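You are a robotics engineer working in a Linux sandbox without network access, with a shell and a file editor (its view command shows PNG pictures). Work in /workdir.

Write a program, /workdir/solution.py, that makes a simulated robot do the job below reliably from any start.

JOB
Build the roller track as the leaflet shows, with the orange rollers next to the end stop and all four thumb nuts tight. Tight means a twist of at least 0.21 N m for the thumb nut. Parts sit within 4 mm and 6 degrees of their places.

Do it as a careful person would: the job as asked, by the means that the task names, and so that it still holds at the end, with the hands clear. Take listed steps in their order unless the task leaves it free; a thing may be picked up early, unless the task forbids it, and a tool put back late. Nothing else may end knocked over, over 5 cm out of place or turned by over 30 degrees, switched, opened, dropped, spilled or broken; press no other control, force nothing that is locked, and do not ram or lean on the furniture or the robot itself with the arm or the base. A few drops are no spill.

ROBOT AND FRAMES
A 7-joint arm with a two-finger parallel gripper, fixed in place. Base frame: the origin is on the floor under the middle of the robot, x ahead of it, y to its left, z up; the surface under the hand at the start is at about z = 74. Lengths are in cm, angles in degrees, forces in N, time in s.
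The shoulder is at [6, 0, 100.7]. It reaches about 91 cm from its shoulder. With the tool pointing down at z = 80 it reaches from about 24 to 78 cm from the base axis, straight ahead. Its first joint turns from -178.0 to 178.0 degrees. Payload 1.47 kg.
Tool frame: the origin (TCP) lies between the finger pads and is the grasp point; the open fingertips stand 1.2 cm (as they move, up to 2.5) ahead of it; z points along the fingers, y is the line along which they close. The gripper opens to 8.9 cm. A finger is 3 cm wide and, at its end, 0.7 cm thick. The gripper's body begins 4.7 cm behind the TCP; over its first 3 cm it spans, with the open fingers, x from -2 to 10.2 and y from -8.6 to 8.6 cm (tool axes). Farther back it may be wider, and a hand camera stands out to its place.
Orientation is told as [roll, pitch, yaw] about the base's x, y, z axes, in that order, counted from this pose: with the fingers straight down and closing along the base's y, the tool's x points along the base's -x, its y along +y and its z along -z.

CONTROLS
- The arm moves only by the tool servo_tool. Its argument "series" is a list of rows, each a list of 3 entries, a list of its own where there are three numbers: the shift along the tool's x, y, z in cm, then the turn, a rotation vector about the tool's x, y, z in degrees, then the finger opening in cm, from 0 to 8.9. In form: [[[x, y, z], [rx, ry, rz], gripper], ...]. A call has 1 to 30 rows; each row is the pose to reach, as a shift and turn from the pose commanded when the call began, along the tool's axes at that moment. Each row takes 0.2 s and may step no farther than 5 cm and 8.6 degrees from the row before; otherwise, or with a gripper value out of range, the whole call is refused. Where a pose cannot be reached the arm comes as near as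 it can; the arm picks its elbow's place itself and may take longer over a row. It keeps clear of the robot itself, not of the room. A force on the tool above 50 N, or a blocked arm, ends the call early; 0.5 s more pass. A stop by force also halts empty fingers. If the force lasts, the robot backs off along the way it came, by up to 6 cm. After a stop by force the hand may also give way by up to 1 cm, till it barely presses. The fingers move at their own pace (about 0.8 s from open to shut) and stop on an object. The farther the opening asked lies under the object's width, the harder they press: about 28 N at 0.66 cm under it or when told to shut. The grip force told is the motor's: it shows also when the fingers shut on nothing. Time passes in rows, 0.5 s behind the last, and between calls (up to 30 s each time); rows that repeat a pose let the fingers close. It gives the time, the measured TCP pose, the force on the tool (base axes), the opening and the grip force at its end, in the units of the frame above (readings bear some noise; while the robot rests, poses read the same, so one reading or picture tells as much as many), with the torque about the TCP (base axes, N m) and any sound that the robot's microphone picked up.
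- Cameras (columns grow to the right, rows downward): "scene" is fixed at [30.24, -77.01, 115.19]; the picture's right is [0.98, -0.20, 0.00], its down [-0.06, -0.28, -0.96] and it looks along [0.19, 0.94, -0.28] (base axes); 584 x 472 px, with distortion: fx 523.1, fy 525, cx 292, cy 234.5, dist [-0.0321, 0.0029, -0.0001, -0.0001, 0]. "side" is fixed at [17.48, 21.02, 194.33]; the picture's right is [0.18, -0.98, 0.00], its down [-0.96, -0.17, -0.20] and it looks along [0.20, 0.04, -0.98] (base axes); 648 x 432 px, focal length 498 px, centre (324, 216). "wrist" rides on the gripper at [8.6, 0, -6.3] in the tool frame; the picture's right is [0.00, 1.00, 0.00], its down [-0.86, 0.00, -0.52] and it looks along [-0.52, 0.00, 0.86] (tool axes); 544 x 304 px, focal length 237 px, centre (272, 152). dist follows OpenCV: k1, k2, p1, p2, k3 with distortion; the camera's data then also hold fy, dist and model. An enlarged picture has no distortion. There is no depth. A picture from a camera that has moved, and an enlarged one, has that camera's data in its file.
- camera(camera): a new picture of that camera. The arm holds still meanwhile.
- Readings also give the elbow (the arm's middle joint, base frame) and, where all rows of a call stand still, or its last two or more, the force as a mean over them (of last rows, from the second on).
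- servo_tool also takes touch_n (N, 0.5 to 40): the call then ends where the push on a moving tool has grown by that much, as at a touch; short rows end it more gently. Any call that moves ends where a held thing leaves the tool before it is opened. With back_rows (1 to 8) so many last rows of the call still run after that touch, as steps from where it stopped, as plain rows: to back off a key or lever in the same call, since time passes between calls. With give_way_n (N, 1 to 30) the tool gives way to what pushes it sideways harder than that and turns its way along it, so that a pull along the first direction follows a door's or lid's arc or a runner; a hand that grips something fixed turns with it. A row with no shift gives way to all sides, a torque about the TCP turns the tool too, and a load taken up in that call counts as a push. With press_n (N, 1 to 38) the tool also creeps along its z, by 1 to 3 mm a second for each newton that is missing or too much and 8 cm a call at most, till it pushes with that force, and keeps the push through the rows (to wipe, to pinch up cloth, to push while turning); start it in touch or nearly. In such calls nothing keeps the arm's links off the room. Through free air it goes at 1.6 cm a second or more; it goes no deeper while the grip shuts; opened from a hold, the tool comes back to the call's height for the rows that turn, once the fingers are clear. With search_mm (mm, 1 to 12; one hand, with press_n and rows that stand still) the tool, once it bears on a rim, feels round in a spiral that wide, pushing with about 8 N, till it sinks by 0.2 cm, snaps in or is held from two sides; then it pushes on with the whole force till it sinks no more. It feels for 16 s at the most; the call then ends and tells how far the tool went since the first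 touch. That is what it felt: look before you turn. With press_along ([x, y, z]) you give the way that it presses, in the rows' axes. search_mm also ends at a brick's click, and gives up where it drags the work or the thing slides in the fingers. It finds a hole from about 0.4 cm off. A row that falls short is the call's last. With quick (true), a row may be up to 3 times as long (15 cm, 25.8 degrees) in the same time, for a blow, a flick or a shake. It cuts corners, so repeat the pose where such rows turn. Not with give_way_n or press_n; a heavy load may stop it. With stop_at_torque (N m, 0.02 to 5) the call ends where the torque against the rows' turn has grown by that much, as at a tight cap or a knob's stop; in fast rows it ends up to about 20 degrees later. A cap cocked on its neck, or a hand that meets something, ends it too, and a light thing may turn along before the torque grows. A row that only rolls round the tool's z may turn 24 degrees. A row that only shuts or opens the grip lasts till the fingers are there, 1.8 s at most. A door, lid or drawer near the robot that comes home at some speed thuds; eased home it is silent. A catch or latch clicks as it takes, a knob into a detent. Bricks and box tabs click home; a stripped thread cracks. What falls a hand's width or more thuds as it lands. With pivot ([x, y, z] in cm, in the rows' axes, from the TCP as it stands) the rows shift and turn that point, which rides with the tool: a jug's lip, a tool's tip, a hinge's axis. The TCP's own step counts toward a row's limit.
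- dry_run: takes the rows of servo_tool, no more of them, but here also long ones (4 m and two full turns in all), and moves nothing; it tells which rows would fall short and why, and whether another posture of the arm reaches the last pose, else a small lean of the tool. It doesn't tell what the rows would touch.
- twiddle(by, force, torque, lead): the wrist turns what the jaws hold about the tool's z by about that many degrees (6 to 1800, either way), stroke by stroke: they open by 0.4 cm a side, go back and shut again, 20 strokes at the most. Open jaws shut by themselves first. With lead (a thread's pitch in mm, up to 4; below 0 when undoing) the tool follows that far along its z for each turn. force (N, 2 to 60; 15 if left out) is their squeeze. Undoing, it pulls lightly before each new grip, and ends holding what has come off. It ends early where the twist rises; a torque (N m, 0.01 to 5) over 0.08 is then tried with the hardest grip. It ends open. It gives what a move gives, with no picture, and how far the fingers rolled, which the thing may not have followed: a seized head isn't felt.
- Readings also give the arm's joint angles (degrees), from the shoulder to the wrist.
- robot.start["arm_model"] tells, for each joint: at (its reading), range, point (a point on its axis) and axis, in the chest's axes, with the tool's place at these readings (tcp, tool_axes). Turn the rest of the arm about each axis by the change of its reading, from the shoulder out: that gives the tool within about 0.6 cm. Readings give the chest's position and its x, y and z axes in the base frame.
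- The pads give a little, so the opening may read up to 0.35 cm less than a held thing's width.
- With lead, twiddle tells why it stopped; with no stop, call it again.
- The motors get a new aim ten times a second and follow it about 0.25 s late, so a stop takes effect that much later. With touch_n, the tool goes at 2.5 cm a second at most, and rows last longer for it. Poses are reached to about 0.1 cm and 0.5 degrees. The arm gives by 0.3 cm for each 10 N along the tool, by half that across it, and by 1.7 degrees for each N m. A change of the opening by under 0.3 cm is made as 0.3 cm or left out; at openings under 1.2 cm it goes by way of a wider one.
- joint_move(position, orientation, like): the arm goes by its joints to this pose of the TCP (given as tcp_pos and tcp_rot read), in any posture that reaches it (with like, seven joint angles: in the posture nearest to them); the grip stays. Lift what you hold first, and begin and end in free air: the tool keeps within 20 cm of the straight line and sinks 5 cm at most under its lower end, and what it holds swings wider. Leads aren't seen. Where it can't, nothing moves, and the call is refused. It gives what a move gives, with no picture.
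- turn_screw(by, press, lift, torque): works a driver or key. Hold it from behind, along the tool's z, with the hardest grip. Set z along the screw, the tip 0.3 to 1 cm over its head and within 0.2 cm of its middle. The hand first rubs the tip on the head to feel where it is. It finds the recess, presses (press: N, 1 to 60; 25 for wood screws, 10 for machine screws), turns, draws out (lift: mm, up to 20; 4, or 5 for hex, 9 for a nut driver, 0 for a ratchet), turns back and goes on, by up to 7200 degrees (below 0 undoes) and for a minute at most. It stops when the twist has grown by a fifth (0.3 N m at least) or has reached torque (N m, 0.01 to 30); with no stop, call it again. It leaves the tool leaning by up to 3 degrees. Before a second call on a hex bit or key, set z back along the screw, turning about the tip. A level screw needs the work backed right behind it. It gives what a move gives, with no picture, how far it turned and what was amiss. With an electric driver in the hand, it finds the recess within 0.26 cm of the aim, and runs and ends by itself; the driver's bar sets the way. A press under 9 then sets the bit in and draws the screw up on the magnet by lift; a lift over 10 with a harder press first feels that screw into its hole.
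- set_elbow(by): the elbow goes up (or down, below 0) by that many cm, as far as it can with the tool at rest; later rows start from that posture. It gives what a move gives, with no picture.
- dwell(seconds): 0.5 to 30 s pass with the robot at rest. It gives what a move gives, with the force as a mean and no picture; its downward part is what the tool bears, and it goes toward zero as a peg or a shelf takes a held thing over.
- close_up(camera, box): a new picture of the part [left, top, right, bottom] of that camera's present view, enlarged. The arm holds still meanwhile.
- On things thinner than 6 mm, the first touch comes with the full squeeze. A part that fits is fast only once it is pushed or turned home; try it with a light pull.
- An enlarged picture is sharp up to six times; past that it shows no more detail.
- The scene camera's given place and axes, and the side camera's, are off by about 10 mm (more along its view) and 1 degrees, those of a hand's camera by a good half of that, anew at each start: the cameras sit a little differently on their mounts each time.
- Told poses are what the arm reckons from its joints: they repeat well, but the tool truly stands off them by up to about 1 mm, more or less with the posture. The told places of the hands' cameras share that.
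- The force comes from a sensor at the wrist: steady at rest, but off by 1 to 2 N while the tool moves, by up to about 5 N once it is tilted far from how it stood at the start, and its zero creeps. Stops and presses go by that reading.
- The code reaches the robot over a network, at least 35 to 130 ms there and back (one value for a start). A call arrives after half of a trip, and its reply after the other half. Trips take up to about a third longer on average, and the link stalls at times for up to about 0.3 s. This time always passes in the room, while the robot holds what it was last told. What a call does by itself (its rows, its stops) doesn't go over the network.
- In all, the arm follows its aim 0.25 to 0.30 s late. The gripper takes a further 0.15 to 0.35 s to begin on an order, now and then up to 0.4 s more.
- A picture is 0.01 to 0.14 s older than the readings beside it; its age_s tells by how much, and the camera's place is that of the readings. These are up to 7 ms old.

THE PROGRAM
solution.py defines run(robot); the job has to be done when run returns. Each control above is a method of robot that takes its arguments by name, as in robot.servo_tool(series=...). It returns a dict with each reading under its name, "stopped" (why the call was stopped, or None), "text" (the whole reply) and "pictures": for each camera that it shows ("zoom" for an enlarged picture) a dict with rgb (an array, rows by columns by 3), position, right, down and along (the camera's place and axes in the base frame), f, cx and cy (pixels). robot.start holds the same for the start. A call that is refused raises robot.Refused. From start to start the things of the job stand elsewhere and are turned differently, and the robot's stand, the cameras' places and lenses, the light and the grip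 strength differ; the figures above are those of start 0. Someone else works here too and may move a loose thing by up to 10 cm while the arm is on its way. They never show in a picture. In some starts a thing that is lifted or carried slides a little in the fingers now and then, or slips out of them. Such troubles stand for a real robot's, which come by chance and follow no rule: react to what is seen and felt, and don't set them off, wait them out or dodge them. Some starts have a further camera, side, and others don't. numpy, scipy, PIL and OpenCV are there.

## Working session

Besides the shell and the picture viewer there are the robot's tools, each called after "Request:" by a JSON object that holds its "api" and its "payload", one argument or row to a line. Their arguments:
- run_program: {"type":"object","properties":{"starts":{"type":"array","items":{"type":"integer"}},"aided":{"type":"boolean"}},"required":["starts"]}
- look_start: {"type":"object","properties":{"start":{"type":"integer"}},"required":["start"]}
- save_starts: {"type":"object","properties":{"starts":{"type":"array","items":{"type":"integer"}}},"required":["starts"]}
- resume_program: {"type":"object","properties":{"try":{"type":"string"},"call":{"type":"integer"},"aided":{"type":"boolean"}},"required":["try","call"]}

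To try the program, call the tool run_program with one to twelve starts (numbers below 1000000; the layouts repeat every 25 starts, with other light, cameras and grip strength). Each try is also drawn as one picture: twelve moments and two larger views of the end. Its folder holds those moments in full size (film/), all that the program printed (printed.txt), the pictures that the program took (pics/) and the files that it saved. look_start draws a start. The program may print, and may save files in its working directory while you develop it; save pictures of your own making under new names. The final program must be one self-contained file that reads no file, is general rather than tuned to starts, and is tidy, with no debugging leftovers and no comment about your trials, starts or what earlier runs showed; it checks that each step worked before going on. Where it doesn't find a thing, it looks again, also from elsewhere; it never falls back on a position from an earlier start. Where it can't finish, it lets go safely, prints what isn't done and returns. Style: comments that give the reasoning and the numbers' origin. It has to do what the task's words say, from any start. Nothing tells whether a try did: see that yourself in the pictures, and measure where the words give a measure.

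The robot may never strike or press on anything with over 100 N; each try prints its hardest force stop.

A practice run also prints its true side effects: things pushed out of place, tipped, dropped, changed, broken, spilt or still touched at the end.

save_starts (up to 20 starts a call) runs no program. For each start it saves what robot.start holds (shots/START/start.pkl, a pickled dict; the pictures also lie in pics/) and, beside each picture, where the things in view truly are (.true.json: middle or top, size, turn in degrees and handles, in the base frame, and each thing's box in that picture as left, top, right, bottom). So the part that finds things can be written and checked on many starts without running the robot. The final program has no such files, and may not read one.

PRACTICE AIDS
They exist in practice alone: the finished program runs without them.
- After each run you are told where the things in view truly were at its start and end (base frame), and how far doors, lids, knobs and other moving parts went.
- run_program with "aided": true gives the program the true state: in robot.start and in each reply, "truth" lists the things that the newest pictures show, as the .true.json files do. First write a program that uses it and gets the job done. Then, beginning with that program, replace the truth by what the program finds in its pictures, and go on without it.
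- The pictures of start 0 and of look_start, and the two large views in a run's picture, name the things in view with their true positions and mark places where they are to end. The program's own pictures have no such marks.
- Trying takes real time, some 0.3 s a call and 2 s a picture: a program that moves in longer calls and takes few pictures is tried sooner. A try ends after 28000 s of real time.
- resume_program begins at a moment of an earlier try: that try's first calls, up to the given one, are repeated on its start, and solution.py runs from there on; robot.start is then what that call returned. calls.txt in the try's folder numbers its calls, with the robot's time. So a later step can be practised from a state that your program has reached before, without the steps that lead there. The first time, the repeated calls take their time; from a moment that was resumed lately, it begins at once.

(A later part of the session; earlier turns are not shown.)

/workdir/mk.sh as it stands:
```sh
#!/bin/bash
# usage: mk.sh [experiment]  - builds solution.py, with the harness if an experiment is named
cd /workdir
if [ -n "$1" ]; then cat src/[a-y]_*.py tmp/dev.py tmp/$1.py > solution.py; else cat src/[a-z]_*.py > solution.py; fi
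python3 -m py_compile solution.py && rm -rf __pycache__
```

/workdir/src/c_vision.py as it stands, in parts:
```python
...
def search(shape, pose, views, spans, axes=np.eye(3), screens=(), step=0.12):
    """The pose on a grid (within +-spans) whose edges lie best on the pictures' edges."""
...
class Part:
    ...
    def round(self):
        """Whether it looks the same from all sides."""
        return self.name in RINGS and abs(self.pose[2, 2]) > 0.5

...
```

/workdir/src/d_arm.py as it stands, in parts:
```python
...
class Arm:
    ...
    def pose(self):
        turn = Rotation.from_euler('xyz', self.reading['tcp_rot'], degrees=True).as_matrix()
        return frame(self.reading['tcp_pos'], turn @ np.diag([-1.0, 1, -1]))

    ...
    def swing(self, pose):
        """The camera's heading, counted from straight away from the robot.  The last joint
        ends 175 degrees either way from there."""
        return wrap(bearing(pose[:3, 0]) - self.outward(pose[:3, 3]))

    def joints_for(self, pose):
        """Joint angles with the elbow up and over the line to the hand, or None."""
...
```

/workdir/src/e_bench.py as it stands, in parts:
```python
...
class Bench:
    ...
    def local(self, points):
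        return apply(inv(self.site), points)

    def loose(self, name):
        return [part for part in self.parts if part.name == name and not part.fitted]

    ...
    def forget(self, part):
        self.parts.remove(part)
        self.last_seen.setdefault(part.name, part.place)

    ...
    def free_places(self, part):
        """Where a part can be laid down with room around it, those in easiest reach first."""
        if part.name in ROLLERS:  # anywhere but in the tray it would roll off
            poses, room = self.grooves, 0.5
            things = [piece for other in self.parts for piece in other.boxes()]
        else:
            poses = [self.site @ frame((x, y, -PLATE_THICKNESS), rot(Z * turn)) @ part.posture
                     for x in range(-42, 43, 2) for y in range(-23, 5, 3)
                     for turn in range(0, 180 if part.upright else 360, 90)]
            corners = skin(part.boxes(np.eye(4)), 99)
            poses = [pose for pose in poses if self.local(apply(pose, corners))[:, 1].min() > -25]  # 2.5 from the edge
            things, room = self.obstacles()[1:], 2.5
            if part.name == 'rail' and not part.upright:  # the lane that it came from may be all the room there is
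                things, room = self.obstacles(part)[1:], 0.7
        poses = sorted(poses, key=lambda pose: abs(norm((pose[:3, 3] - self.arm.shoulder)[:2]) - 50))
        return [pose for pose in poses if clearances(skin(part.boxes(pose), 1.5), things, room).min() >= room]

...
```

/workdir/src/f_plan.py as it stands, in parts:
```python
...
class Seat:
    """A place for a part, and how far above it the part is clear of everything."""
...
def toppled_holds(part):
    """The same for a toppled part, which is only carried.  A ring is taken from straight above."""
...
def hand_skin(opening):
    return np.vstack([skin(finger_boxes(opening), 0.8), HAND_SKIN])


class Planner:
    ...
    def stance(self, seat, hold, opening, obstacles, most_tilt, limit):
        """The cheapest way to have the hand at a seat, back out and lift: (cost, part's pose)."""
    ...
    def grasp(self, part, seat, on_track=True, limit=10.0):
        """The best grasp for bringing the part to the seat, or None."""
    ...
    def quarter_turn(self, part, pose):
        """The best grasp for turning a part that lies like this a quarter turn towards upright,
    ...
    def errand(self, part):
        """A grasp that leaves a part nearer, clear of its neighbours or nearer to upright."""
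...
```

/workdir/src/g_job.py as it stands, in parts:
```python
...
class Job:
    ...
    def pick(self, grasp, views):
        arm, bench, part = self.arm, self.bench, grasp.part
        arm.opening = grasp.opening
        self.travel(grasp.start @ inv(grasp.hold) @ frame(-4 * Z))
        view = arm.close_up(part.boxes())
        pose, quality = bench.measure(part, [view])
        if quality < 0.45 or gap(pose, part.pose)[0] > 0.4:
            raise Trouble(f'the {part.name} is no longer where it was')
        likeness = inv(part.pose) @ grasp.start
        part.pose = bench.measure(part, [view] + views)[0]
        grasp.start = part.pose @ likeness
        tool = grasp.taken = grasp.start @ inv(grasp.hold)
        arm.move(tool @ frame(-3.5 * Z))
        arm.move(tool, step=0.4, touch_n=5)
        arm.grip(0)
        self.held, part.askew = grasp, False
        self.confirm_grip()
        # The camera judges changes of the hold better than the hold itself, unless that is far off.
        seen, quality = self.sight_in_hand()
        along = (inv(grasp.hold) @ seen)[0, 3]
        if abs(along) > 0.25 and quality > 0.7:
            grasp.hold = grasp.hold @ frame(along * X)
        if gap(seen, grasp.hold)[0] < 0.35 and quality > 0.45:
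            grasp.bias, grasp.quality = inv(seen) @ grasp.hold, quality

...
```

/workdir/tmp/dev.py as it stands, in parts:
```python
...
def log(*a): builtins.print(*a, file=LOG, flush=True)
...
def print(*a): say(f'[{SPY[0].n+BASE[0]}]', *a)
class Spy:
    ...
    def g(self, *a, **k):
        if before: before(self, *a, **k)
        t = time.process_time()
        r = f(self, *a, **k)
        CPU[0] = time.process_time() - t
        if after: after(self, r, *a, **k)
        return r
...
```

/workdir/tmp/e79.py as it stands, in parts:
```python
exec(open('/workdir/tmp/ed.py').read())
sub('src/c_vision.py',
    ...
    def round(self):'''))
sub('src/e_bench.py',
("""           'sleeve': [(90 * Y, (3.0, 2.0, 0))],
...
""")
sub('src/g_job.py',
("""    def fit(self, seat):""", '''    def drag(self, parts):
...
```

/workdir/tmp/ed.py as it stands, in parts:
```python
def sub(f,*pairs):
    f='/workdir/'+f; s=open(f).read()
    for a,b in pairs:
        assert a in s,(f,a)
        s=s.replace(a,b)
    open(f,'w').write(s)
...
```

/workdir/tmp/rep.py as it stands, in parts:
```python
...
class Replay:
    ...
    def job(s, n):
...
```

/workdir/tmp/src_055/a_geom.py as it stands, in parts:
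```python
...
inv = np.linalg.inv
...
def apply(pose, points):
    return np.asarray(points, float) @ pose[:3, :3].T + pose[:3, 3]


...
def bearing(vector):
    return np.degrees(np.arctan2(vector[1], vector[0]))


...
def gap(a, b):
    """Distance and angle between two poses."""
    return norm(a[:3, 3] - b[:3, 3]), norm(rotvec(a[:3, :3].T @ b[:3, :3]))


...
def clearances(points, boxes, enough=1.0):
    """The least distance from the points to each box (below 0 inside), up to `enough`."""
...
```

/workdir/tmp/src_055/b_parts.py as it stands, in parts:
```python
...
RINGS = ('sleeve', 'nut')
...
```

```bash
cd /workdir; cat tmp/lib.py | head -20; cat > tmp/t80.py <<'EOF'
exec(open('/workdir/tmp/rep.py').read())
for run, n in (('058_start201', 118), ('058_start200', 264), ('058_start200', 117)):
    r = Replay(run); job = r.job(n); b, pl = job.bench, job.planner
    part = b.loose('end stop')[0]
    print(run, b.local(part.place), part.pose[2, :3], part.heading, [(p.name, b.local(p.place)[:2].round(0)) for p in b.parts if p.name in RINGS])
    places = b.free_places(part); print(len(places))
    ok = [p for p in places if pl.quarter_turn(part, p)]
    print('turnable', len(ok), [(b.local(p[:3,3])[:2], round(bearing((inv(b.site) @ p)[:3,0]))) for p in ok[:20]])
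    for p in ok[:4]:
        print(pl.grasp(part, Seat(part.name, p, 2.0), on_track=False, limit=14))
    obstacles = b.obstacles(part)
    for cost, hold, depth in toppled_holds(part)[:6]:
        print(cost, pl.stance(Seat(part.name, part.pose, 3.3), hold, 7.4, obstacles, 0, 14)[0], clearances(apply(part.pose @ inv(hold), hand_skin(7.4)), obstacles).round(2).min())
EOF
python3 tmp/t80.py
```

```text
import pickle,sys,time,glob,json,os
sys.path.insert(0,'/workdir/tmp'); from show import grid
for f in sorted(glob.glob('/workdir/src/[a-y]_*.py')): exec(open(f).read())
np.set_printoptions(suppress=True,precision=2,linewidth=170)
def unpack(d):
    v=View.__new__(View); v.__dict__.update(d); v.rgb=v.rgb.astype(np.float32); return v
NAMES={'slotted side rail':'rail','guide bar':'bar','steel roller':'steel roller','brake roller':'orange roller','spacer sleeve':'sleeve','end stop':'end stop','thumb nut':'nut'}
class Fake:
    def __init__(s,i): s.start=pickle.load(open(f'/workdir/shots/{i}/start.pkl','rb'))
def survey(i):
    f=sorted(glob.glob(f'/workdir/runs/*_start{i}/survey.pkl'))[-1]
    s=pickle.load(open(f,'rb')); s['views']=[unpack(d) for d in s['views']]; return s
058_start201 [  6.37 -18.47   0.  ] [0. 1. 0.] 173.28841134831802 [('sleeve', array([ 24., -17.])), ('sleeve', array([-15., -14.])), ('sleeve', array([ 13., -20.])), ('nut', array([-15., -22.])), ('nut', array([ 15., -14.])), ('nut', array([ -8., -17.])), ('nut', array([ -9., -27.])), ('sleeve', array([  1., -17.]))]
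0
turnable 0 []
0.0 inf -0.35
0.0 inf -0.35
0.25 inf -0.36
0.25 inf -0.35
0.25 inf -0.35
0.25 inf -0.36
058_start200 [ 13.12 -21.55   0.  ] [0. 1. 0.] 44.2239658372432 [('sleeve', array([ -7., -16.])), ('sleeve', array([ 30., -23.])), ('sleeve', array([  1., -21.])), ('sleeve', array([-20., -23.])), ('nut', array([-24., -20.])), ('nut', array([ -5., -23.])), ('nut', array([-16., -15.])), ('nut', array([ 24., -17.]))]
0
turnable 0 []
0.0 0.012167790569902148 0.56
0.0 inf 0.56
0.25 inf 0.04
0.25 inf 0.56
0.25 inf 0.56
0.25 inf 0.56
058_start200 [ 12.76 -19.38   0.  ] [0. 1. 0.] 46.13263090308217 [('sleeve', array([ -7., -16.])), ('sleeve', array([ 20., -16.])), ('sleeve', array([  1., -21.])), ('sleeve', array([-20., -23.])), ('nut', array([-24., -20.])), ('nut', array([  6., -20.])), ('nut', array([ -5., -23.])), ('nut', array([-16., -15.]))]
0
turnable 0 []
0.0 inf -0.14
0.0 inf -0.14
0.25 inf 0.06
0.25 inf -0.08
0.25 inf -0.08
0.25 inf 0.06
```

```bash
cd /workdir; cat tmp/t67.py; python3 tmp/t67.py 2>&1 | tail -60
```

```text
import glob,re
from collections import Counter
C=Counter()
for f in sorted(glob.glob('runs/0[234]*_start*/log.txt')):
    L=open(f).read().split('\n'); plan=None; g=None; last=None
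    for k,l in enumerate(L):
        if l.startswith('PLAN') and 'NONE' not in l: plan=l
        if l.startswith('  #') and 'servo 4' in l and (m:=re.search(r' g([\d.]+) ',l)) and float(m[1])>15 and plan and plan is not last:
            g=m[1]; last=plan
            if 'roller' in plan: C[(plan.split()[1],round(abs(float(re.search(r'tip\[ *(\S+)',plan)[1]))/2)*2)]+=1
        if l.startswith('  #') and 'left the tool' in l:
            print(f[5:-8],plan[5:85],'g',g,re.search(r'servo (\d+)',l)[1],re.search(r'row \d+',l)[0])
print(sorted(C.items()))
031_start10 rail at [-27.95  -1.61   1.  ] p-0 tip[ 0.   0.  -0.6] r0/0 sw-41/82 o3.2 cpu0.0 g 28.2 28 row 7
031_start30 rail at [-28.3   -2.41   1.  ] p-0 tip[ 0.   0.  -0.6] r0/0 sw-18/-82 o3.2 cpu0. g 28.0 29 row 5
031_start30 rail at [-28.55  -2.57   1.  ] p-0 tip[ 0.   0.  -0.6] r0/0 sw-16/-82 o3.2 cpu0. g 28.0 29 row 5
033_start29 rail at [-22.63  -7.81   1.  ] p-15 tip[-0.53  0.   -0.19] r0/0 sw-3/101 o3.2 cp g 25.1 28 row 4
033_start36 nut at [  0.79 -14.94   0.  ] p5 tip[ 0.1   0.   -0.39] r0/0 sw52/-31 o4.1 cpu1. g 28.0 22 row 5
037_start51 rail at [-22.48  -5.98   1.  ] p-0 tip[ 0.   0.  -0.6] r0/0 sw-18/-86 o3.2 cpu0. g 28.2 27 row 5
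037_start51 sleeve at [  1.78 -16.86   0.7 ] p10 tip[ 0.3   0.   -0.22] r0/0 sw52/-0 o3.2 cp g 27.2 24 row 4
038_start53 bar at [-45.91  -5.09   0.  ] p25 tip[0.32 0.   0.12] r0/0 sw-12/85 o3.400000000 g 27.5 30 row 5
038_start54 steel roller at [35.55  7.56  1.35] p25 tip[-4.03  0.    0.06] r15/15 sw-56/9 o3 g 27.5 28 row 27
038_start59 rail at [-21.08  -2.86   1.  ] p-0 tip[ 0.   0.  -0.6] r0/0 sw-11/-82 o3.2 cpu0. g 27.2 29 row 18
038_start75 sleeve at [-19.56 -23.48   0.7 ] p-0 tip[ 0.   0.  -0.5] r0/0 sw-3/-5 o3.2 cpu1. g 27.5 25 row 10
040_start80 rail at [-23.69  -0.42   1.  ] p-0 tip[ 0.   0.  -0.6] r0/0 sw-17/-80 o3.2 cpu0. g 27.9 27 row 8
042_start80 rail at [-26.92  -0.11   0.2 ] p0 tip[ 0.   -0.87 -0.  ] r90/90 sw-20/46 o4.8 cp g 28.6 29 row 8
044_start102 rail at [-9.15 -2.2   1.8 ] p5 tip[ 0.2   0.   -0.46] r0/0 sw-57/-83 o3.2 cpu0.3 g 27.7 20 row 12
047_start126 steel roller at [37.87 13.13  1.35] p30 tip[-6.11  0.    0.18] r20/0 sw-76/-54 o g 20.9 25 row 23
047_start127 bar at [-47.47 -10.05   0.  ] p-0 tip[ 0.    0.   -0.55] r0/0 sw-70/-81 o3.40000 g 28.4 30 row 8
047_start128 bar at [-45.88  -5.13   0.  ] p25 tip[0.32 0.   0.12] r0/0 sw-12/85 o3.400000000 g 21.0 30 row 4
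047_start129 steel roller at [35.52  7.58  1.35] p25 tip[-4.03  0.    0.06] r15/15 sw-56/10 o g 27.9 28 row 22
047_start131 rail at [-47.4    1.08   1.  ] p25 tip[0.8  0.   0.08] r0/0 sw-29/89 o3.2 cpu0.3 g 28.0 30 row 5
047_start132 bar at [-40.21   4.15   0.  ] p-0 tip[ 0.    0.   -0.55] r0/0 sw-27/-78 o3.40000 g 27.6 29 row 6
[(('orange', 0), 97), (('orange', 2), 1), (('steel', 0), 210), (('steel', 2), 8), (('steel', 4), 15), (('steel', 6), 13)]
```

```bash
cd /workdir; sed -e "s/runs\/0\[234\]/runs\/05/" tmp/t67.py > tmp/t67b.py; python3 tmp/t67b.py | cut -c1-140; awk '/==== end stop/{f=1} f' runs/058_start203/log.txt | grep -v "close\|STATE\|set_e" | cut -c1-200 | sed -e 's/J\[.*\]//' | awk 'NR>37' | head -5
```

```text
053_start131 bar at [-40.85  -4.52   0.  ] p-0 tip[ 0.    0.   -0.55] r0/0 sw-35/89 o3.400000 g 28.0 29 row 5
053_start152 rail at [-28.19  -5.27   1.  ] p-0 tip[ 0.   0.  -0.6] r0/0 sw-19/-81 o3.2 cpu0. g 28.2 29 row 10
053_start152 end stop at [ 22.74 -18.47   2.3 ] p-0 tip[0.  0.  1.2] r0/0 sw35/21 o2.8 cpu0.0 g 27.8 23 row 5
053_start159 end stop at [ 12.1 -19.7   2.3] p-0 tip[0.  0.  1.2] r0/0 sw-54/23 o2.8 cpu0.0 g 20.0 29 row 12
054_start152 nut at [ -8.79 -22.83   0.  ] p-0 tip[ 0.    0.   -0.53] r0/0 sw0/-0 o4.1 cpu0.3 g 27.8 21 row 18
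055_start179 bar at [-40.23  -4.75   0.  ] p-0 tip[ 0.    0.   -0.55] r0/0 sw-31/-75 o3.40000 g 27.4 29 row 12
055_start180 rail at [-29.16  -7.72   1.  ] p-0 tip[ 0.   0.  -0.6] r0/0 sw-21/-82 o3.2 cpu0. g 27.8 30 row 25
055_start186 rail at [-28.58   1.     1.  ] p-0 tip[ 0.   0.  -0.6] r0/0 sw-9/-72 o3.2 cpu0.0 g 22.1 30 row 5
058_start200 end stop at [ 14.29 -19.42   2.3 ] p-0 tip[0.  0.  1.2] r0/0 sw35/24 o2.8 cpu0.0 g 27.3 30 row 7
058_start202 end stop at [ 21.45 -18.53   5.2 ] p90 tip[-4.1  0.   0. ] r0/0 sw122/-52 o2.8 c g 27.8 16 row 8
058_start203 end stop at [ 17.19 -17.51   5.2 ] p90 tip[-4.1  0.   0. ] r0/0 sw21/-64 o2.8 cp g 27.9 30 row 17
[(('orange', 0), 46), (('steel', 0), 86), (('steel', 2), 6), (('steel', 4), 5), (('steel', 6), 9), (('steel', 10), 1)]
  #159 t297 servo 4  p[ 25.45 -22.91   9.77] F[-0.3, -0.1, -0.6] M[-0.05, -0.02, 0.03] w1.6 g27.7  
INSPECT end stop [-0.1   0.01  0.  ] [-0.11  0.13  0.03] q0.92 TRUE[ 0.09 -0.03  0.05] yaw0.0 tilt90
  #161 t301 servo 30  p[ 29.91 -22.93  18.08] F[-0.6, -0.1, 0.0] M[0.01, -0.09, -0.01] w0.0 g20.7  stopped in row 17: the held thing left the tool
SAY [161] Trouble: stopped in row 17: the held thing left the tool; the commanded pose is now the measured one
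  #162 t303 servo 4  p[ 29.9  -22.95  18.06] F[-0.3, 0.1, -0.1] M[-0.01, -0.04, 0.0] w0.6 g0.1  
```

```bash
cd /workdir; cp -r src tmp/src_058; cat > tmp/e80.py <<'EOF'
exec(open('/workdir/tmp/ed.py').read())
sub('src/e_bench.py',
("""            things, room = self.obstacles()[1:], 2.5
            if part.name == 'rail' and not part.upright:  # the lane that it came from may be all the room there is
                things, room = self.obstacles(part)[1:], 0.7
""", """            things, room = self.obstacles()[1:], 3.2 if part.name in RINGS else 2.5
            if part.name in ('rail', 'end stop') and not part.upright:  # where it lies may be all the room there is
                things, room = self.obstacles(part)[1:], 0.7
"""))
sub('src/g_job.py',
("""        if quality < 0.45 or gap(pose, part.pose)[0] > 0.4:
            raise""", """        if quality < 0.45 or gap(pose, part.pose)[0] > 0.4:
            bench.forget(part)
            raise"""))
EOF
python3 tmp/e80.py; cat > tmp/t80.py <<'EOF'
exec(open('/workdir/tmp/rep.py').read())
for run, n in (('058_start201', 118),('058_start201', 162), ('058_start200', 264), ('058_start200', 173)):
    r = Replay(run); job = r.job(n); b, pl = job.bench, job.planner
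    part = b.loose('end stop')[0]
    print(run, b.local(part.place), part.pose[2, :3], part.heading, [(p.name, b.local(p.place)[:2].round(0)) for p in b.parts if p.name in RINGS])
    t = time.time(); places = b.free_places(part); print(len(places), time.time() - t)
    ok = [p for p in places if pl.quarter_turn(part, p)]
    print('turnable', len(ok), [(b.local(p[:3,3])[:2], round(bearing((inv(b.site) @ p)[:3,0]))) for p in ok[:20]], time.time() - t)
    t = time.time(); g = pl.errand(part); print(g and b.local(g.end[:3, 3]), time.time() - t)
EOF
python3 tmp/t80.py
```

```text
058_start201 [  6.37 -18.47   0.  ] [0. 1. 0.] 173.28841134831802 [('sleeve', array([ 24., -17.])), ('sleeve', array([-15., -14.])), ('sleeve', array([ 13., -20.])), ('nut', array([-15., -22.])), ('nut', array([ 15., -14.])), ('nut', array([ -8., -17.])), ('nut', array([ -9., -27.])), ('sleeve', array([  1., -17.]))]
24 1.6546518802642822
turnable 2 [(array([  6., -17.]), 90), (array([  6., -17.]), -90)] 2.151179552078247
None 3.0195815563201904
058_start201 [  6.34 -18.4    0.  ] [0. 1. 0.] 174.0480434631638 [('sleeve', array([ 24., -17.])), ('sleeve', array([-15., -14.])), ('sleeve', array([  0., -14.])), ('nut', array([-15., -22.])), ('nut', array([ 15., -14.])), ('nut', array([ -8., -17.])), ('nut', array([ -9., -27.])), ('sleeve', array([ 26., -23.]))]
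44 1.5258660316467285
turnable 22 [(array([ 10., -17.]), 90), (array([ 10., -17.]), -90), (array([  8., -17.]), 90), (array([  8., -17.]), -90), (array([ 16., -20.]), 0), (array([ 16., -20.]), 180), (array([  6., -17.]), 90), (array([  6., -17.]), -90), (array([ 14., -20.]), 0), (array([ 14., -20.]), 180), (array([ 12., -20.]), 0), (array([ 12., -20.]), 180), (array([ 10., -20.]), 0), (array([ 10., -20.]), 180), (array([  6., -20.]), 0), (array([  6., -20.]), 180), (array([  4., -20.]), 0), (array([  4., -20.]), 180), (array([  2., -20.]), 0), (array([  2., -20.]), 180)] 2.6133949756622314
[ 10. -17.   0.] 1.5476181507110596
058_start200 [ 13.12 -21.55   0.  ] [0. 1. 0.] 44.2239658372432 [('sleeve', array([ -7., -16.])), ('sleeve', array([ 30., -23.])), ('sleeve', array([  1., -21.])), ('sleeve', array([-20., -23.])), ('nut', array([-24., -20.])), ('nut', array([ -5., -23.])), ('nut', array([-16., -15.])), ('nut', array([ 24., -17.]))]
72 1.2029974460601807
turnable 28 [(array([-42., -20.]), 0), (array([-42., -20.]), 180), (array([ 14., -14.]), 0), (array([ 14., -14.]), 180), (array([ 18., -17.]), 90), (array([ 18., -17.]), -90), (array([ 16., -17.]), 90), (array([ 16., -17.]), -90), (array([ 14., -17.]), 0), (array([ 14., -17.]), 90), (array([ 14., -17.]), 180), (array([ 14., -17.]), -90), (array([ 12., -17.]), 0), (array([ 12., -17.]), 90), (array([ 12., -17.]), 180), (array([ 12., -17.]), -90), (array([ 10., -17.]), 0), (array([ 10., -17.]), 90), (array([ 10., -17.]), 180), (array([ 10., -17.]), -90)] 3.501192808151245
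[-42. -20.   0.] 2.1079962253570557
058_start200 [ 13.13 -21.55   0.  ] [0. 1. 0.] 45.05902017540439 [('sleeve', array([ -7., -16.])), ('sleeve', array([ 20., -16.])), ('sleeve', array([  1., -21.])), ('sleeve', array([-20., -23.])), ('nut', array([-24., -20.])), ('nut', array([  6., -20.])), ('nut', array([ -5., -23.])), ('nut', array([-16., -15.]))]
50 1.8872427940368652
turnable 10 [(array([ 26., -17.]), 90), (array([ 26., -17.]), -90), (array([-42., -20.]), 0), (array([-42., -20.]), 180), (array([ 28., -17.]), 90), (array([ 28., -17.]), -90), (array([ 26., -14.]), 90), (array([ 26., -14.]), -90), (array([ 14., -17.]), 90), (array([ 14., -17.]), -90)] 3.824640989303589
[ 26. -17.   0.] 2.2474634647369385
```

```bash
cd /workdir; ./mk.sh x7
```

```text
(no output)
```

Request:
{"api": "run_program", "payload": {
  "starts": [200,201,204,205,206,207],
  "aided": true
}}

```text
start 200: the program ran to its end; ended at 382 s after 200 calls; force stops 0; side effects: none; picture: runs/059_start200/film.png
truly, at the start (base frame, cm): slotted side rail middle [22.8, 70.9, 75.8], turned 40.0 degrees; guide bar middle [25.1, 54.0, 74.8], turned 46.0 degrees; slotted side rail middle [26.9, 48.7, 75.8], turned 47.0 degrees; guide bar middle [22.5, 60.8, 74.8], turned 44.0 degrees; steel roller middle [69.9, -10.3, 76.2], turned 0.0 degrees; steel roller middle [74.0, -0.3, 76.2], turned 0.0 degrees; steel roller middle [76.1, 4.6, 76.2], turned 0.0 degrees; steel roller middle [80.2, 14.6, 76.2], turned 0.0 degrees; brake roller middle [71.9, -5.3, 76.2], turned 0.0 degrees; brake roller middle [78.1, 9.6, 76.2], turned 0.0 degrees; spacer sleeve middle [20.8, 28.8, 75.5], turned -58.0 degrees; spacer sleeve middle [37.2, 15.3, 75.5], turned -129.0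 degrees; spacer sleeve middle [34.8, 25.6, 75.5], turned 39.0 degrees; spacer sleeve middle [54.3, 6.1, 75.5], turned -62.0 degrees; end stop middle [47.7, 7.7, 77.1], turned -44.0 degrees; thumb nut middle [20.0, 34.0, 74.8], turned 136.0 degrees
truly, at the end (base frame, cm): slotted side rail middle [22.8, 70.9, 75.8], turned 40.0 degrees; guide bar middle [25.1, 54.0, 74.8], turned 46.0 degrees; slotted side rail middle [26.9, 48.7, 75.8], turned 47.0 degrees; guide bar middle [22.5, 60.8, 74.8], turned 44.0 degrees; steel roller middle [69.9, -10.3, 76.2], turned 0.0 degrees; steel roller middle [74.0, -0.3, 76.2], turned 0.0 degrees; steel roller middle [76.1, 4.6, 76.2], turned 0.0 degrees; steel roller middle [80.2, 14.6, 76.2], turned 0.0 degrees; brake roller middle [71.9, -5.3, 76.2], turned 0.0 degrees; brake roller middle [78.1, 9.6, 76.2], turned 0.0 degrees; spacer sleeve middle [20.8, 28.8, 75.5], turned -58.0 degrees; spacer sleeve middle [37.2, 15.3, 75.5], turned -129.0 degrees; spacer sleeve middle [34.8, 25.6, 75.5], turned 39.0 degrees; spacer sleeve middle [54.3, 6.1, 75.5], turned -62.0 degrees; end stop middle [61.9, 20.8, 77.9], turned -45.0 degrees; thumb nut middle [20.0, 34.0, 74.8], turned 136.0 degrees
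FALLEN none cpu8 [(array([ 13.43, -19.37,  -0.03]), 136.0, 90)]
[(array([ 13.41, -19.42,   0.  ]), array([0., 1., 0.]), False, 'TRUE[ 0.05  0.02 -0.03] yaw136.0 tilt90')]
IN

start 201: the program ran to its end; ended at 414 s after 209 calls; force stops 0; side effects: none; picture: runs/059_start201/film.png
truly, at the start (base frame, cm): slotted side rail middle [62.5, 18.5, 75.8], turned 0.0 degrees; guide bar middle [60.8, 31.6, 74.8], turned 0.0 degrees; slotted side rail middle [59.9, 23.7, 75.8], turned 6.0 degrees; guide bar middle [60.3, 36.6, 74.8], turned 1.0 degrees; steel roller middle [54.6, -42.2, 76.2], turned 0.0 degrees; steel roller middle [65.4, -42.1, 76.2], turned 0.0 degrees; steel roller middle [70.8, -42.0, 76.2], turned 0.0 degrees; steel roller middle [81.6, -41.9, 76.2], turned 0.0 degrees; brake roller middle [60.0, -42.1, 76.2], turned 0.0 degrees; brake roller middle [76.2, -42.0, 76.2], turned 0.0 degrees; spacer sleeve middle [51.7, -5.8, 75.5], turned -60.0 degrees; spacer sleeve middle [54.1, 10.8, 75.5], turned 81.0 degrees; spacer sleeve middle [48.5, -16.9, 75.5], turned -112.0 degrees; spacer sleeve middle [52.0, -27.8, 75.5], turned -49.0 degrees; end stop middle [49.8, -11.7, 77.1], turned -97.0 degrees; thumb nut middle [46.5, 11.3, 74.8], turned -57.0 degrees
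truly, at the end (base frame, cm): slotted side rail middle [62.5, 18.5, 75.8], turned 0.0 degrees; guide bar middle [60.8, 31.6, 74.8], turned 0.0 degrees; slotted side rail middle [59.9, 23.7, 75.8], turned 6.0 degrees; guide bar middle [60.3, 36.6, 74.8], turned 1.0 degrees; steel roller middle [54.6, -42.2, 76.2], turned 0.0 degrees; steel roller middle [65.4, -42.1, 76.2], turned 0.0 degrees; steel roller middle [70.8, -42.0, 76.2], turned 0.0 degrees; steel roller middle [81.6, -41.9, 76.2], turned 0.0 degrees; brake roller middle [60.0, -42.1, 76.2], turned 0.0 degrees; brake roller middle [76.2, -42.0, 76.2], turned 0.0 degrees; spacer sleeve middle [45.5, -30.0, 75.5], turned -17.0 degrees; spacer sleeve middle [54.1, 10.8, 75.5], turned 81.0 degrees; spacer sleeve middle [48.5, -16.9, 75.5], turned -112.0 degrees; spacer sleeve middle [52.0, -27.8, 75.5], turned -49.0 degrees; end stop middle [68.6, -19.0, 77.9], turned 90.0 degrees; thumb nut middle [46.5, 11.3, 74.8], turned -57.0 degrees
FALLEN none cpu8 [(array([  6.46, -18.56,   0.02]), 84.0, 90)]
[(array([  6.42, -18.5 ,   0.  ]), array([0., 1., 0.]), False, 'TRUE[-0.06 -0.04  0.02] yaw84.0 tilt90')]
IN

start 204: the program ran to its end; ended at 384 s after 202 calls; force stops 0; side effects: none; picture: runs/059_start204/film.png
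truly, at the start (base frame, cm): slotted side rail middle [60.7, 8.6, 75.8], turned 6.0 degrees; guide bar middle [62.6, 19.9, 74.8], turned 1.0 degrees; slotted side rail middle [70.5, 15.5, 75.8], turned 0.0 degrees; guide bar middle [63.8, 26.2, 74.8], turned -7.0 degrees; steel roller middle [49.4, -53.4, 76.2], turned 0.0 degrees; steel roller middle [60.0, -51.9, 76.2], turned 0.0 degrees; steel roller middle [65.4, -51.1, 76.2], turned 0.0 degrees; steel roller middle [76.1, -49.6, 76.2], turned 0.0 degrees; brake roller middle [54.7, -52.7, 76.2], turned 0.0 degrees; brake roller middle [70.7, -50.4, 76.2], turned 0.0 degrees; spacer sleeve middle [48.3, -10.6, 75.5], turned 86.0 degrees; spacer sleeve middle [42.4, -2.8, 75.5], turned 151.0 degrees; spacer sleeve middle [54.7, -3.2, 75.5], turned -63.0 degrees; spacer sleeve middle [53.0, -33.5, 75.5], turned 9.0 degrees; end stop middle [49.9, -27.1, 77.1], turned 75.0 degrees; thumb nut middle [47.9, 1.1, 74.8], turned 143.0 degrees
truly, at the end (base frame, cm): slotted side rail middle [60.7, 8.6, 75.8], turned 6.0 degrees; guide bar middle [62.6, 19.9, 74.8], turned 1.0 degrees; slotted side rail middle [70.5, 15.5, 75.8], turned 0.0 degrees; guide bar middle [63.8, 26.2, 74.8], turned -7.0 degrees; steel roller middle [49.4, -53.4, 76.2], turned 0.0 degrees; steel roller middle [60.0, -51.9, 76.2], turned 0.0 degrees; steel roller middle [65.4, -51.1, 76.2], turned 0.0 degrees; steel roller middle [76.1, -49.6, 76.2], turned 0.0 degrees; brake roller middle [54.7, -52.7, 76.2], turned 0.0 degrees; brake roller middle [70.7, -50.4, 76.2], turned 0.0 degrees; spacer sleeve middle [48.3, -10.6, 75.5], turned 86.0 degrees; spacer sleeve middle [42.4, -2.8, 75.5], turned 151.0 degrees; spacer sleeve middle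 [54.7, -3.2, 75.5], turned -63.0 degrees; spacer sleeve middle [52.8, -34.9, 75.5], turned 18.0 degrees; end stop middle [68.5, -29.1, 77.9], turned 90.0 degrees; thumb nut middle [47.9, 1.1, 74.8], turned 143.0 degrees
FALLEN none cpu8 [(array([ 14.25, -18.9 ,   0.02]), -102.0, 90)]
[(array([ 14.17, -18.87,   0.  ]), array([0., 1., 0.]), False, 'TRUE[-0.03 -0.08  0.02] yaw-102.0 tilt90')]
IN

start 205: the program ran to its end; ended at 387 s after 210 calls; force stops 0; side effects: none; picture: runs/059_start205/film.png
truly, at the start (base frame, cm): slotted side rail middle [63.1, 14.7, 75.8], turned 178.0 degrees; guide bar middle [62.5, 40.1, 74.8], turned 172.0 degrees; slotted side rail middle [55.8, 20.2, 75.8], turned 1.0 degrees; guide bar middle [72.6, 29.0, 74.8], turned 0.0 degrees; steel roller middle [51.3, -37.6, 76.2], turned 0.0 degrees; steel roller middle [62.0, -39.0, 76.2], turned 0.0 degrees; steel roller middle [67.4, -39.7, 76.2], turned 0.0 degrees; steel roller middle [78.1, -41.2, 76.2], turned 0.0 degrees; brake roller middle [56.7, -38.3, 76.2], turned 0.0 degrees; brake roller middle [72.7, -40.5, 76.2], turned 0.0 degrees; spacer sleeve middle [51.4, 32.5, 75.5], turned 109.0 degrees; spacer sleeve middle [48.9, 8.5, 75.5], turned -21.0 degrees; spacer sleeve middle [42.7, -38.5, 75.5], turned 176.0 degrees; spacer sleeve middle [40.6, -19.0, 75.5], turned 94.0 degrees; end stop middle [45.5, -23.5, 77.1], turned 0.0 degrees; thumb nut middle [42.2, 9.6, 74.8], turned -162.0 degrees
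truly, at the end (base frame, cm): slotted side rail middle [63.1, 14.7, 75.8], turned 178.0 degrees; guide bar middle [62.5, 40.1, 74.8], turned 172.0 degrees; slotted side rail middle [55.8, 20.2, 75.8], turned 1.0 degrees; guide bar middle [72.6, 29.0, 74.8], turned 0.0 degrees; steel roller middle [51.3, -37.6, 76.2], turned 0.0 degrees; steel roller middle [62.0, -39.0, 76.2], turned 0.0 degrees; steel roller middle [67.4, -39.7, 76.2], turned 0.0 degrees; steel roller middle [78.1, -41.2, 76.2], turned 0.0 degrees; brake roller middle [56.7, -38.3, 76.2], turned 0.0 degrees; brake roller middle [72.7, -40.5, 76.2], turned 0.0 degrees; spacer sleeve middle [51.4, 32.5, 75.5], turned 109.0 degrees; spacer sleeve middle [48.9, 8.5, 75.5], turned -21.0 degrees; spacer sleeve middle [42.7, -38.5, 75.5], turned 176.0 degrees; spacer sleeve middle [39.3, -19.0, 75.5], turned 96.0 degrees; end stop middle [63.5, -24.0, 77.9], turned -90.0 degrees; thumb nut middle [42.2, 9.6, 74.8], turned -162.0 degrees
FALLEN none cpu8 [(array([ 14.54, -18.97,  -0.12]), 179.0, 90)]
[(array([ 14.51, -18.95,   0.  ]), array([0., 1., 0.]), False, 'TRUE[-0.02 -0.02 -0.12] yaw179.0 tilt90')]
IN

start 206: the program ran to its end; ended at 369 s after 204 calls; force stops 0; side effects: none; picture: runs/059_start206/film.png
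truly, at the start (base frame, cm): slotted side rail middle [59.5, 25.6, 75.8], turned -4.0 degrees; guide bar middle [63.2, 36.2, 74.8], turned 3.0 degrees; slotted side rail middle [69.6, 48.4, 75.8], turned -172.0 degrees; guide bar middle [63.9, 41.8, 74.8], turned 1.0 degrees; steel roller middle [54.5, -41.6, 76.2], turned 0.0 degrees; steel roller middle [64.3, -37.0, 76.2], turned 0.0 degrees; steel roller middle [69.2, -34.7, 76.2], turned 0.0 degrees; steel roller middle [79.0, -30.2, 76.2], turned 0.0 degrees; brake roller middle [59.4, -39.3, 76.2], turned 0.0 degrees; brake roller middle [74.1, -32.5, 76.2], turned 0.0 degrees; spacer sleeve middle [45.4, -7.0, 75.5], turned 116.0 degrees; spacer sleeve middle [59.8, 30.8, 75.5], turned 27.0 degrees; spacer sleeve middle [55.0, 19.2, 75.5], turned -170.0 degrees; spacer sleeve middle [53.0, 0.0, 75.5], turned -4.0 degrees; end stop middle [52.2, -15.0, 77.1], turned -22.0 degrees; thumb nut middle [50.6, 17.1, 74.8], turned -97.0 degrees
truly, at the end (base frame, cm): slotted side rail middle [59.5, 25.6, 75.8], turned -4.0 degrees; guide bar middle [63.2, 36.2, 74.8], turned 3.0 degrees; slotted side rail middle [69.6, 48.4, 75.8], turned -172.0 degrees; guide bar middle [63.9, 41.8, 74.8], turned 1.0 degrees; steel roller middle [54.5, -41.6, 76.2], turned 0.0 degrees; steel roller middle [64.3, -37.0, 76.2], turned 0.0 degrees; steel roller middle [69.2, -34.7, 76.2], turned 0.0 degrees; steel roller middle [79.0, -30.2, 76.2], turned 0.0 degrees; brake roller middle [59.4, -39.3, 76.2], turned 0.0 degrees; brake roller middle [74.1, -32.5, 76.2], turned 0.0 degrees; spacer sleeve middle [45.4, -7.0, 75.5], turned 116.0 degrees; spacer sleeve middle [59.8, 30.8, 75.5], turned 27.0 degrees; spacer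 sleeve middle [55.0, 19.2, 75.5], turned -170.0 degrees; spacer sleeve middle [53.0, 0.0, 75.5], turned -4.0 degrees; end stop middle [68.4, -14.0, 77.9], turned -90.0 degrees; thumb nut middle [50.6, 17.1, 74.8], turned -97.0 degrees
FALLEN none cpu9 [(array([ 15.54, -17.18,   0.01]), -23.0, 90)]
[(array([ 15.5 , -17.24,   0.  ]), array([0., 1., 0.]), False, 'TRUE[ 0.06 -0.04  0.01] yaw-23.0 tilt90')]
IN

start 207: the program ran to its end; ended at 457 s after 234 calls; force stops 0; side effects: none; picture: runs/059_start207/film.png
truly, at the start (base frame, cm): slotted side rail middle [18.0, 66.9, 75.8], turned 48.0 degrees; guide bar middle [25.6, 51.6, 74.8], turned 38.0 degrees; slotted side rail middle [27.2, 43.2, 75.8], turned 47.0 degrees; guide bar middle [25.7, 62.9, 74.8], turned 45.0 degrees; steel roller middle [67.8, -11.0, 76.2], turned 0.0 degrees; steel roller middle [72.7, -1.4, 76.2], turned 0.0 degrees; steel roller middle [75.2, 3.4, 76.2], turned 0.0 degrees; steel roller middle [80.2, 13.0, 76.2], turned 0.0 degrees; brake roller middle [70.3, -6.2, 76.2], turned 0.0 degrees; brake roller middle [77.7, 8.2, 76.2], turned 0.0 degrees; spacer sleeve middle [45.5, 14.6, 75.5], turned -28.0 degrees; spacer sleeve middle [29.5, 28.9, 75.5], turned -52.0 degrees; spacer sleeve middle [40.4, 21.6, 75.5], turned -167.0 degrees; spacer sleeve middle [64.0, 14.5, 75.5], turned -33.0 degrees; end stop middle [50.8, 5.0, 77.1], turned 63.0 degrees; thumb nut middle [28.7, 35.1, 74.8], turned -144.0 degrees
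truly, at the end (base frame, cm): slotted side rail middle [18.0, 66.9, 75.8], turned 48.0 degrees; guide bar middle [25.6, 51.6, 74.8], turned 38.0 degrees; slotted side rail middle [27.2, 43.2, 75.8], turned 47.0 degrees; guide bar middle [25.7, 62.9, 74.8], turned 45.0 degrees; steel roller middle [67.8, -11.0, 76.2], turned 0.0 degrees; steel roller middle [72.7, -1.4, 76.2], turned 0.0 degrees; steel roller middle [75.2, 3.4, 76.2], turned 0.0 degrees; steel roller middle [80.2, 13.0, 76.2], turned 0.0 degrees; brake roller middle [70.3, -6.2, 76.2], turned 0.0 degrees; brake roller middle [77.7, 8.2, 76.2], turned 0.0 degrees; spacer sleeve middle [45.5, 14.6, 75.5], turned -28.0 degrees; spacer sleeve middle [29.5, 28.9, 75.5], turned -52.0 degrees; spacer sleeve middle [40.4, 21.6, 75.5], turned -167.0 degrees; spacer sleeve middle [64.0, 14.5, 75.5], turned -33.0 degrees; end stop middle [53.4, -1.2, 74.8], turned -57.0 degrees; thumb nut middle [28.7, 35.1, 74.8], turned -144.0 degrees
FALLEN none cpu9 [(array([ 18.89, -19.89,  -0.07]), -26.0, 90)]
[(array([ 18.86, -20.02,   0.  ]), array([0., 1., 0.]), False, 'TRUE[ 0.12  0.07 -0.07] yaw-26.0 tilt90')]
[144] Trouble: the arm fell short
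[163] Trouble: the arm fell short
[182] Trouble: the arm fell short
[201] Trouble: the arm fell short
[221] Trouble: the arm fell short
[233] Trouble: the end stop is no longer where it was
FAILED Trouble('six tries at one step have failed')
```

```bash
cd /workdir; awk '/==== end stop/{f=1} f' runs/059_start207/log.txt | grep -v "close\|STATE" | cut -c1-330 | head -40
```

```text
==== end stop [15.   0.   3.1]
  #130 t231 servo 29  p[ 20.03 -23.93  16.94] F[0.3, -0.3, 0.2] M[0.02, 0.03, 0.03] w2.79 g0.1 J[62, -33, -72, 143, -3, 37, -68] 
RECOGNISE 19 cpu3.1
ERRAND end stop (np.float64(0.0), np.float64(-0.0), array([ 18.82, -20.05,   0.  ]), array([ 18.82, -20.05,   5.7 ])) cpu1.4
  #135 t237 set_e 0 {'by': 30} p[ 20.05 -23.94  16.98] F[0.1, -0.1, 0.3] M[-0.04, 0.02, 0.03] w2.79 g0.1 J[42, -16, -52, 142, 25, 41, -90] out of reach, approached as far as the arm can: row 1
  #136 t244 servo 25  p[ 11.55 -22.34   4.77] F[0.2, -0.5, 0.2] M[0.05, 0.04, 0.06] w7.45 g0.0 J[22, 26, 23, 154, 75, -55, -6] 
MEASURE end stop loose [-0.06  0.    0.11] [ 0. -0.  0.] q0.61 TRUE[ 0.16  0.06 -0.07] yaw-26.0 tilt90
  #138 t245 servo 4  p[ 11.89 -22.17   4.45] F[0.0, -0.5, 0.1] M[0.05, 0.01, 0.08] w7.45 g0.1 J[22, 27, 22, 153, 74, -55, -6] 
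  #139 t248 servo 12 {'touch_n': 5} p[ 14.27 -21.34   2.  ] F[0.3, -0.3, 0.1] M[0.03, 0.04, 0.03] w7.45 g0.0 J[20, 33, 19, 150, 66, -56, -3] 
  #140 t250 servo 4  p[ 14.26 -21.33   2.01] F[0.1, -0.3, 0.3] M[0.05, 0.03, 0.06] w6.19 g27.6 J[20, 33, 19, 150, 66, -56, -3] 
INSPECT end stop [-0.02 -0.19 -0.02] [-0.02  0.21 -0.58] q1.00 TRUE[ 0.07 -0.01 -0.1 ] yaw54.0 tilt90
  #142 t255 servo 30  p[ 19.24 -19.86  19.53] F[-0.2, -0.1, -1.3] M[0.02, -0.02, 0.01] w6.19 g27.6 J[-11, 50, 25, 57, 175, -95, -144] out of reach, approached as far as the arm can: row 21 (row 21: joint 5, 6 at its end (1 is at the shoulder); short by 0.6 cm and 5.0 degrees)
  #143 t256 servo 2  p[ 19.23 -19.86  19.54] F[0.0, -0.2, -1.0] M[0.01, -0.01, 0.02] w6.19 g27.7 J[-11, 50, 25, 57, 175, -95, -143] 
  #144 t257 servo 7  p[ 19.23 -19.86  19.54] F[0.1, -0.1, -1.2] M[0.01, 0.02, 0.01] w6.19 g27.2 J[-11, 50, 25, 57, 175, -95, -143] out of reach, approached as far as the arm can: row 1 (row 1: joint 5, 6 at its end (1 is at the shoulder); short by 1.6 cm and 5.0 degrees)
SAY [144] Trouble: the arm fell short
  #145 t258 servo 25  p[ 19.22 -19.85  19.61] F[0.1, -0.2, -1.1] M[0.01, 0.01, 0.02] w6.19 g27.5 J[-11, 50, 25, 57, 175, -95, -143] out of reach, approached as far as the arm can: row 1 (row 1: joint 5, 6 at its end (1 is at the shoulder); short by 2.0 cm and 0.0 degrees)
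  #146 t262 servo 16  p[ 14.26 -21.44   4.46] F[0.2, -0.5, -1.1] M[0.06, 0.06, 0.06] w6.19 g27.9 J[30, 26, 10, 152, 71, -49, -5] 
  #147 t265 servo 15 {'touch_n': 4} p[ 14.32 -21.33   2.02] F[0.2, -0.3, 0.2] M[0.09, 0.06, 0.05] w6.19 g27.4 J[30, 32, 9, 151, 66, -51, 0] stopped in row 15: the force on the tool changed by as much as was asked
  #148 t267 servo 4  p[ 14.26 -21.41   2.01] F[0.1, -0.5, 0.1] M[0.05, 0.01, 0.07] w6.84 g0.2 J[30, 32, 9, 151, 66, -52, 0] 
  #149 t269 servo 7  p[ 11.5  -22.27   4.69] F[0.3, -0.3, -0.2] M[0.01, 0.01, 0.04] w6.84 g0.1 J[34, 25, 13, 154, 76, -51, -4] 
==== end stop [15.   0.   3.1]
  #150 t274 servo 25  p[ 20.14 -23.85  17.07] F[0.3, 0.0, 0.2] M[-0.02, 0.04, 0.05] w2.83 g0.2 J[-4, -10, -8, 140, 41, 47, -101] 
RECOGNISE 19 cpu3.0
ERRAND end stop (np.float64(0.0), np.float64(0.0), array([ 18.97, -20.03,   0.  ]), array([ 18.97, -20.03,   5.7 ])) cpu1.3
  #155 t286 servo 25  p[ 11.63 -22.32   4.68] F[0.1, -0.6, 0.1] M[0.05, 0.01, 0.08] w7.35 g0.0 J[31, 25, 15, 154, 75, -52, -5] 
MEASURE end stop loose [0.06 0.   0.09] [0.   0.08 0.  ] q0.57 TRUE[ 0.05  0.06 -0.07] yaw-93.0 tilt90
  #157 t287 servo 4  p[ 11.94 -22.17   4.4 ] F[-0.1, -0.5, 0.3] M[0.04, 0.01, 0.07] w7.35 g0.0 J[31, 26, 14, 154, 74, -52, -4] 
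  #158 t290 servo 12 {'touch_n': 5} p[ 14.41 -21.44   2.04] F[0.1, -0.5, 0.1] M[0.04, 0.01, 0.06] w7.35 g0.0 J[28, 32, 11, 151, 66, -52, 0] 
  #159 t292 servo 4  p[ 14.41 -21.42   2.06] F[0.1, -0.5, 0.1] M[0.06, -0.01, 0.08] w6.19 g27.6 J[28, 32, 11, 151, 66, -52, 0] 
INSPECT end stop [ 0.01 -0.21 -0.01] [-0.03  0.39 -0.69] q1.00 TRUE[ 0.08  0.03 -0.1 ] yaw-125.0 tilt90
  #161 t297 servo 30  p[ 19.34 -19.92  19.52] F[-0.1, -0.1, -1.3] M[0.02, -0.02, 0.0] w6.19 g27.7 J[-11, 50, 24, 57, 175, -95, -144] out of reach, approached as far as the arm can: row 20 (row 20: joint 5, 6 at its end (1 is at the shoulder); short by 0.6 cm and 5.0 degrees)
  #162 t297 servo 1  p[ 19.32 -19.92  19.53] F[0.1, -0.2, -1.3] M[0.02, 0.02, 0.0] w6.19 g27.9 J[-11, 50, 24, 57, 175, -95, -144] 
  #163 t298 servo 7  p[ 19.32 -19.92  19.5 ] F[0.0, -0.1, -1.3] M[0.02, 0.0, 0.01] w6.19 g27.4 J[-11, 50, 24, 57, 175, -95, -144] out of reach, approached as far as the arm can: row 1 (row 1: joint 5, 6 at its end (1 is at the shoulder); short by 1.7 cm and 5.0 degrees)
SAY [163] Trouble: the arm fell short
  #164 t299 servo 25  p[ 19.32 -19.92  19.62] F[0.2, -0.3, -1.2] M[0.03, 0.02, 0.01] w6.19 g27.8 J[-11, 50, 24, 57, 175, -95, -144] out of reach, approached as far as the arm can: row 1 (row 1: joint 5, 6 at its end (1 is at the shoulder); short by 2.0 cm and 0.0 degrees)
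  #165 t303 servo 16  p[ 14.28 -21.46   4.51] F[0.2, -0.6, -1.1] M[0.08, 0.06, 0.06] w6.19 g28.0 J[30, 26, 10, 152, 72, -48, -6] 
  #166 t306 servo 15 {'touch_n': 4} p[ 14.37 -21.43   2.04] F[0.1, -0.4, 0.6] M[0.06, 0.11, 0.06] w6.19 g27.8 J[30, 32, 9, 151, 66, -52, 0] stopped in row 15: the force on the tool changed by as much as was asked
  #167 t308 servo 4  p[ 14.37 -21.43   2.04] F[0.1, -0.5, 0.1] M[0.06, 0.02, 0.06] w6.84 g0.0 J[30, 32, 9, 151, 66, -52, 0] 
  #168 t310 servo 7  p[ 11.59 -22.32   4.74] F[0.4, -0.5, -0.3] M[0.04, 0.0, 0.04] w6.84 g0.0 J[33, 25, 13, 154, 75, -51, -4] 
==== end stop [15.   0.   3.1]
```

```bash
cd /workdir; cat > tmp/t81.py <<'EOF'
exec(open('/workdir/tmp/rep.py').read())
r = Replay('059_start207'); job = r.job(r.states[0][1]); b, pl, arm = job.bench, job.planner, job.arm
print(arm.model['range'])
part = b.loose('end stop')[0]; g = pl.errand(part)
for p in (g.start, g.end): print(arm.joints_for(p @ inv(g.hold)), arm.swing(p @ inv(g.hold)))
J = []
for f in glob.glob('/workdir/runs/05[35]_*/log.txt'):
    for l in open(f):
        if (m := re.search(r'servo .* J(\[.*?\])', l)): J.append(eval(m[1]))
J = np.array(J); print(len(J))
print(np.percentile(J, [0, 0.1, 1, 50, 99, 99.9, 100], axis=0))
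print(J[J[:, 5] < 10])
EOF
python3 tmp/t81.py; grep -l "fell short" runs/0[3-5]*/log.txt
```

```text
[[-175.  175.]
 [-116.  118.]
 [-175.  175.]
 [  -3.  181.]
 [-175.  175.]
 [ -95.  178.]
 [-175.  175.]]
[  20.91    9.77   -1.84  150.9  -113.96   34.85  155.31] -36.612104176037406
[-6.11 39.54  1.53 83.04 15.17 98.59 19.95] -31.616877331154313
10005
[[-144.    -70.   -176.     32.    -65.     -6.   -154.  ]
 [-142.    -60.   -157.     34.    -50.99    2.   -140.  ]
 [ -50.    -41.   -128.     38.    -34.     23.   -104.  ]
 [   4.     33.     -5.     94.      3.     54.     -6.  ]
 [ 130.     70.     41.    159.     46.     84.     87.  ]
 [ 164.     76.    150.    172.     71.     99.    123.  ]
 [ 175.     85.    153.    174.     85.    107.    151.  ]]
[[  87  -25  -98  159   40    2 -100]
 [  88  -25  -98  159   40    1 -100]
 [ 133  -28 -105  158   16    2  -82]
 [ 132  -28 -105  158   16    2  -82]
 [ -78  -32   94  160    3    1   64]
 [ -81  -32   96  160    2    0   64]
 [ -98  -33  110  157    0   -6   65]
 [ -98  -33  110  157    0   -6   65]
 [ -78  -32   93  160    0    2   66]
 [ -80  -32   95  160    0    1   66]
 [ -98  -34  110  157   -2   -6   67]
 [ -98  -34  110  157   -2   -6   67]
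 [-105   37   77  137  -64    8   12]]
runs/030_start5/log.txt
runs/044_start100/log.txt
runs/047_start128/log.txt
runs/047_start131/log.txt
runs/059_start207/log.txt
```

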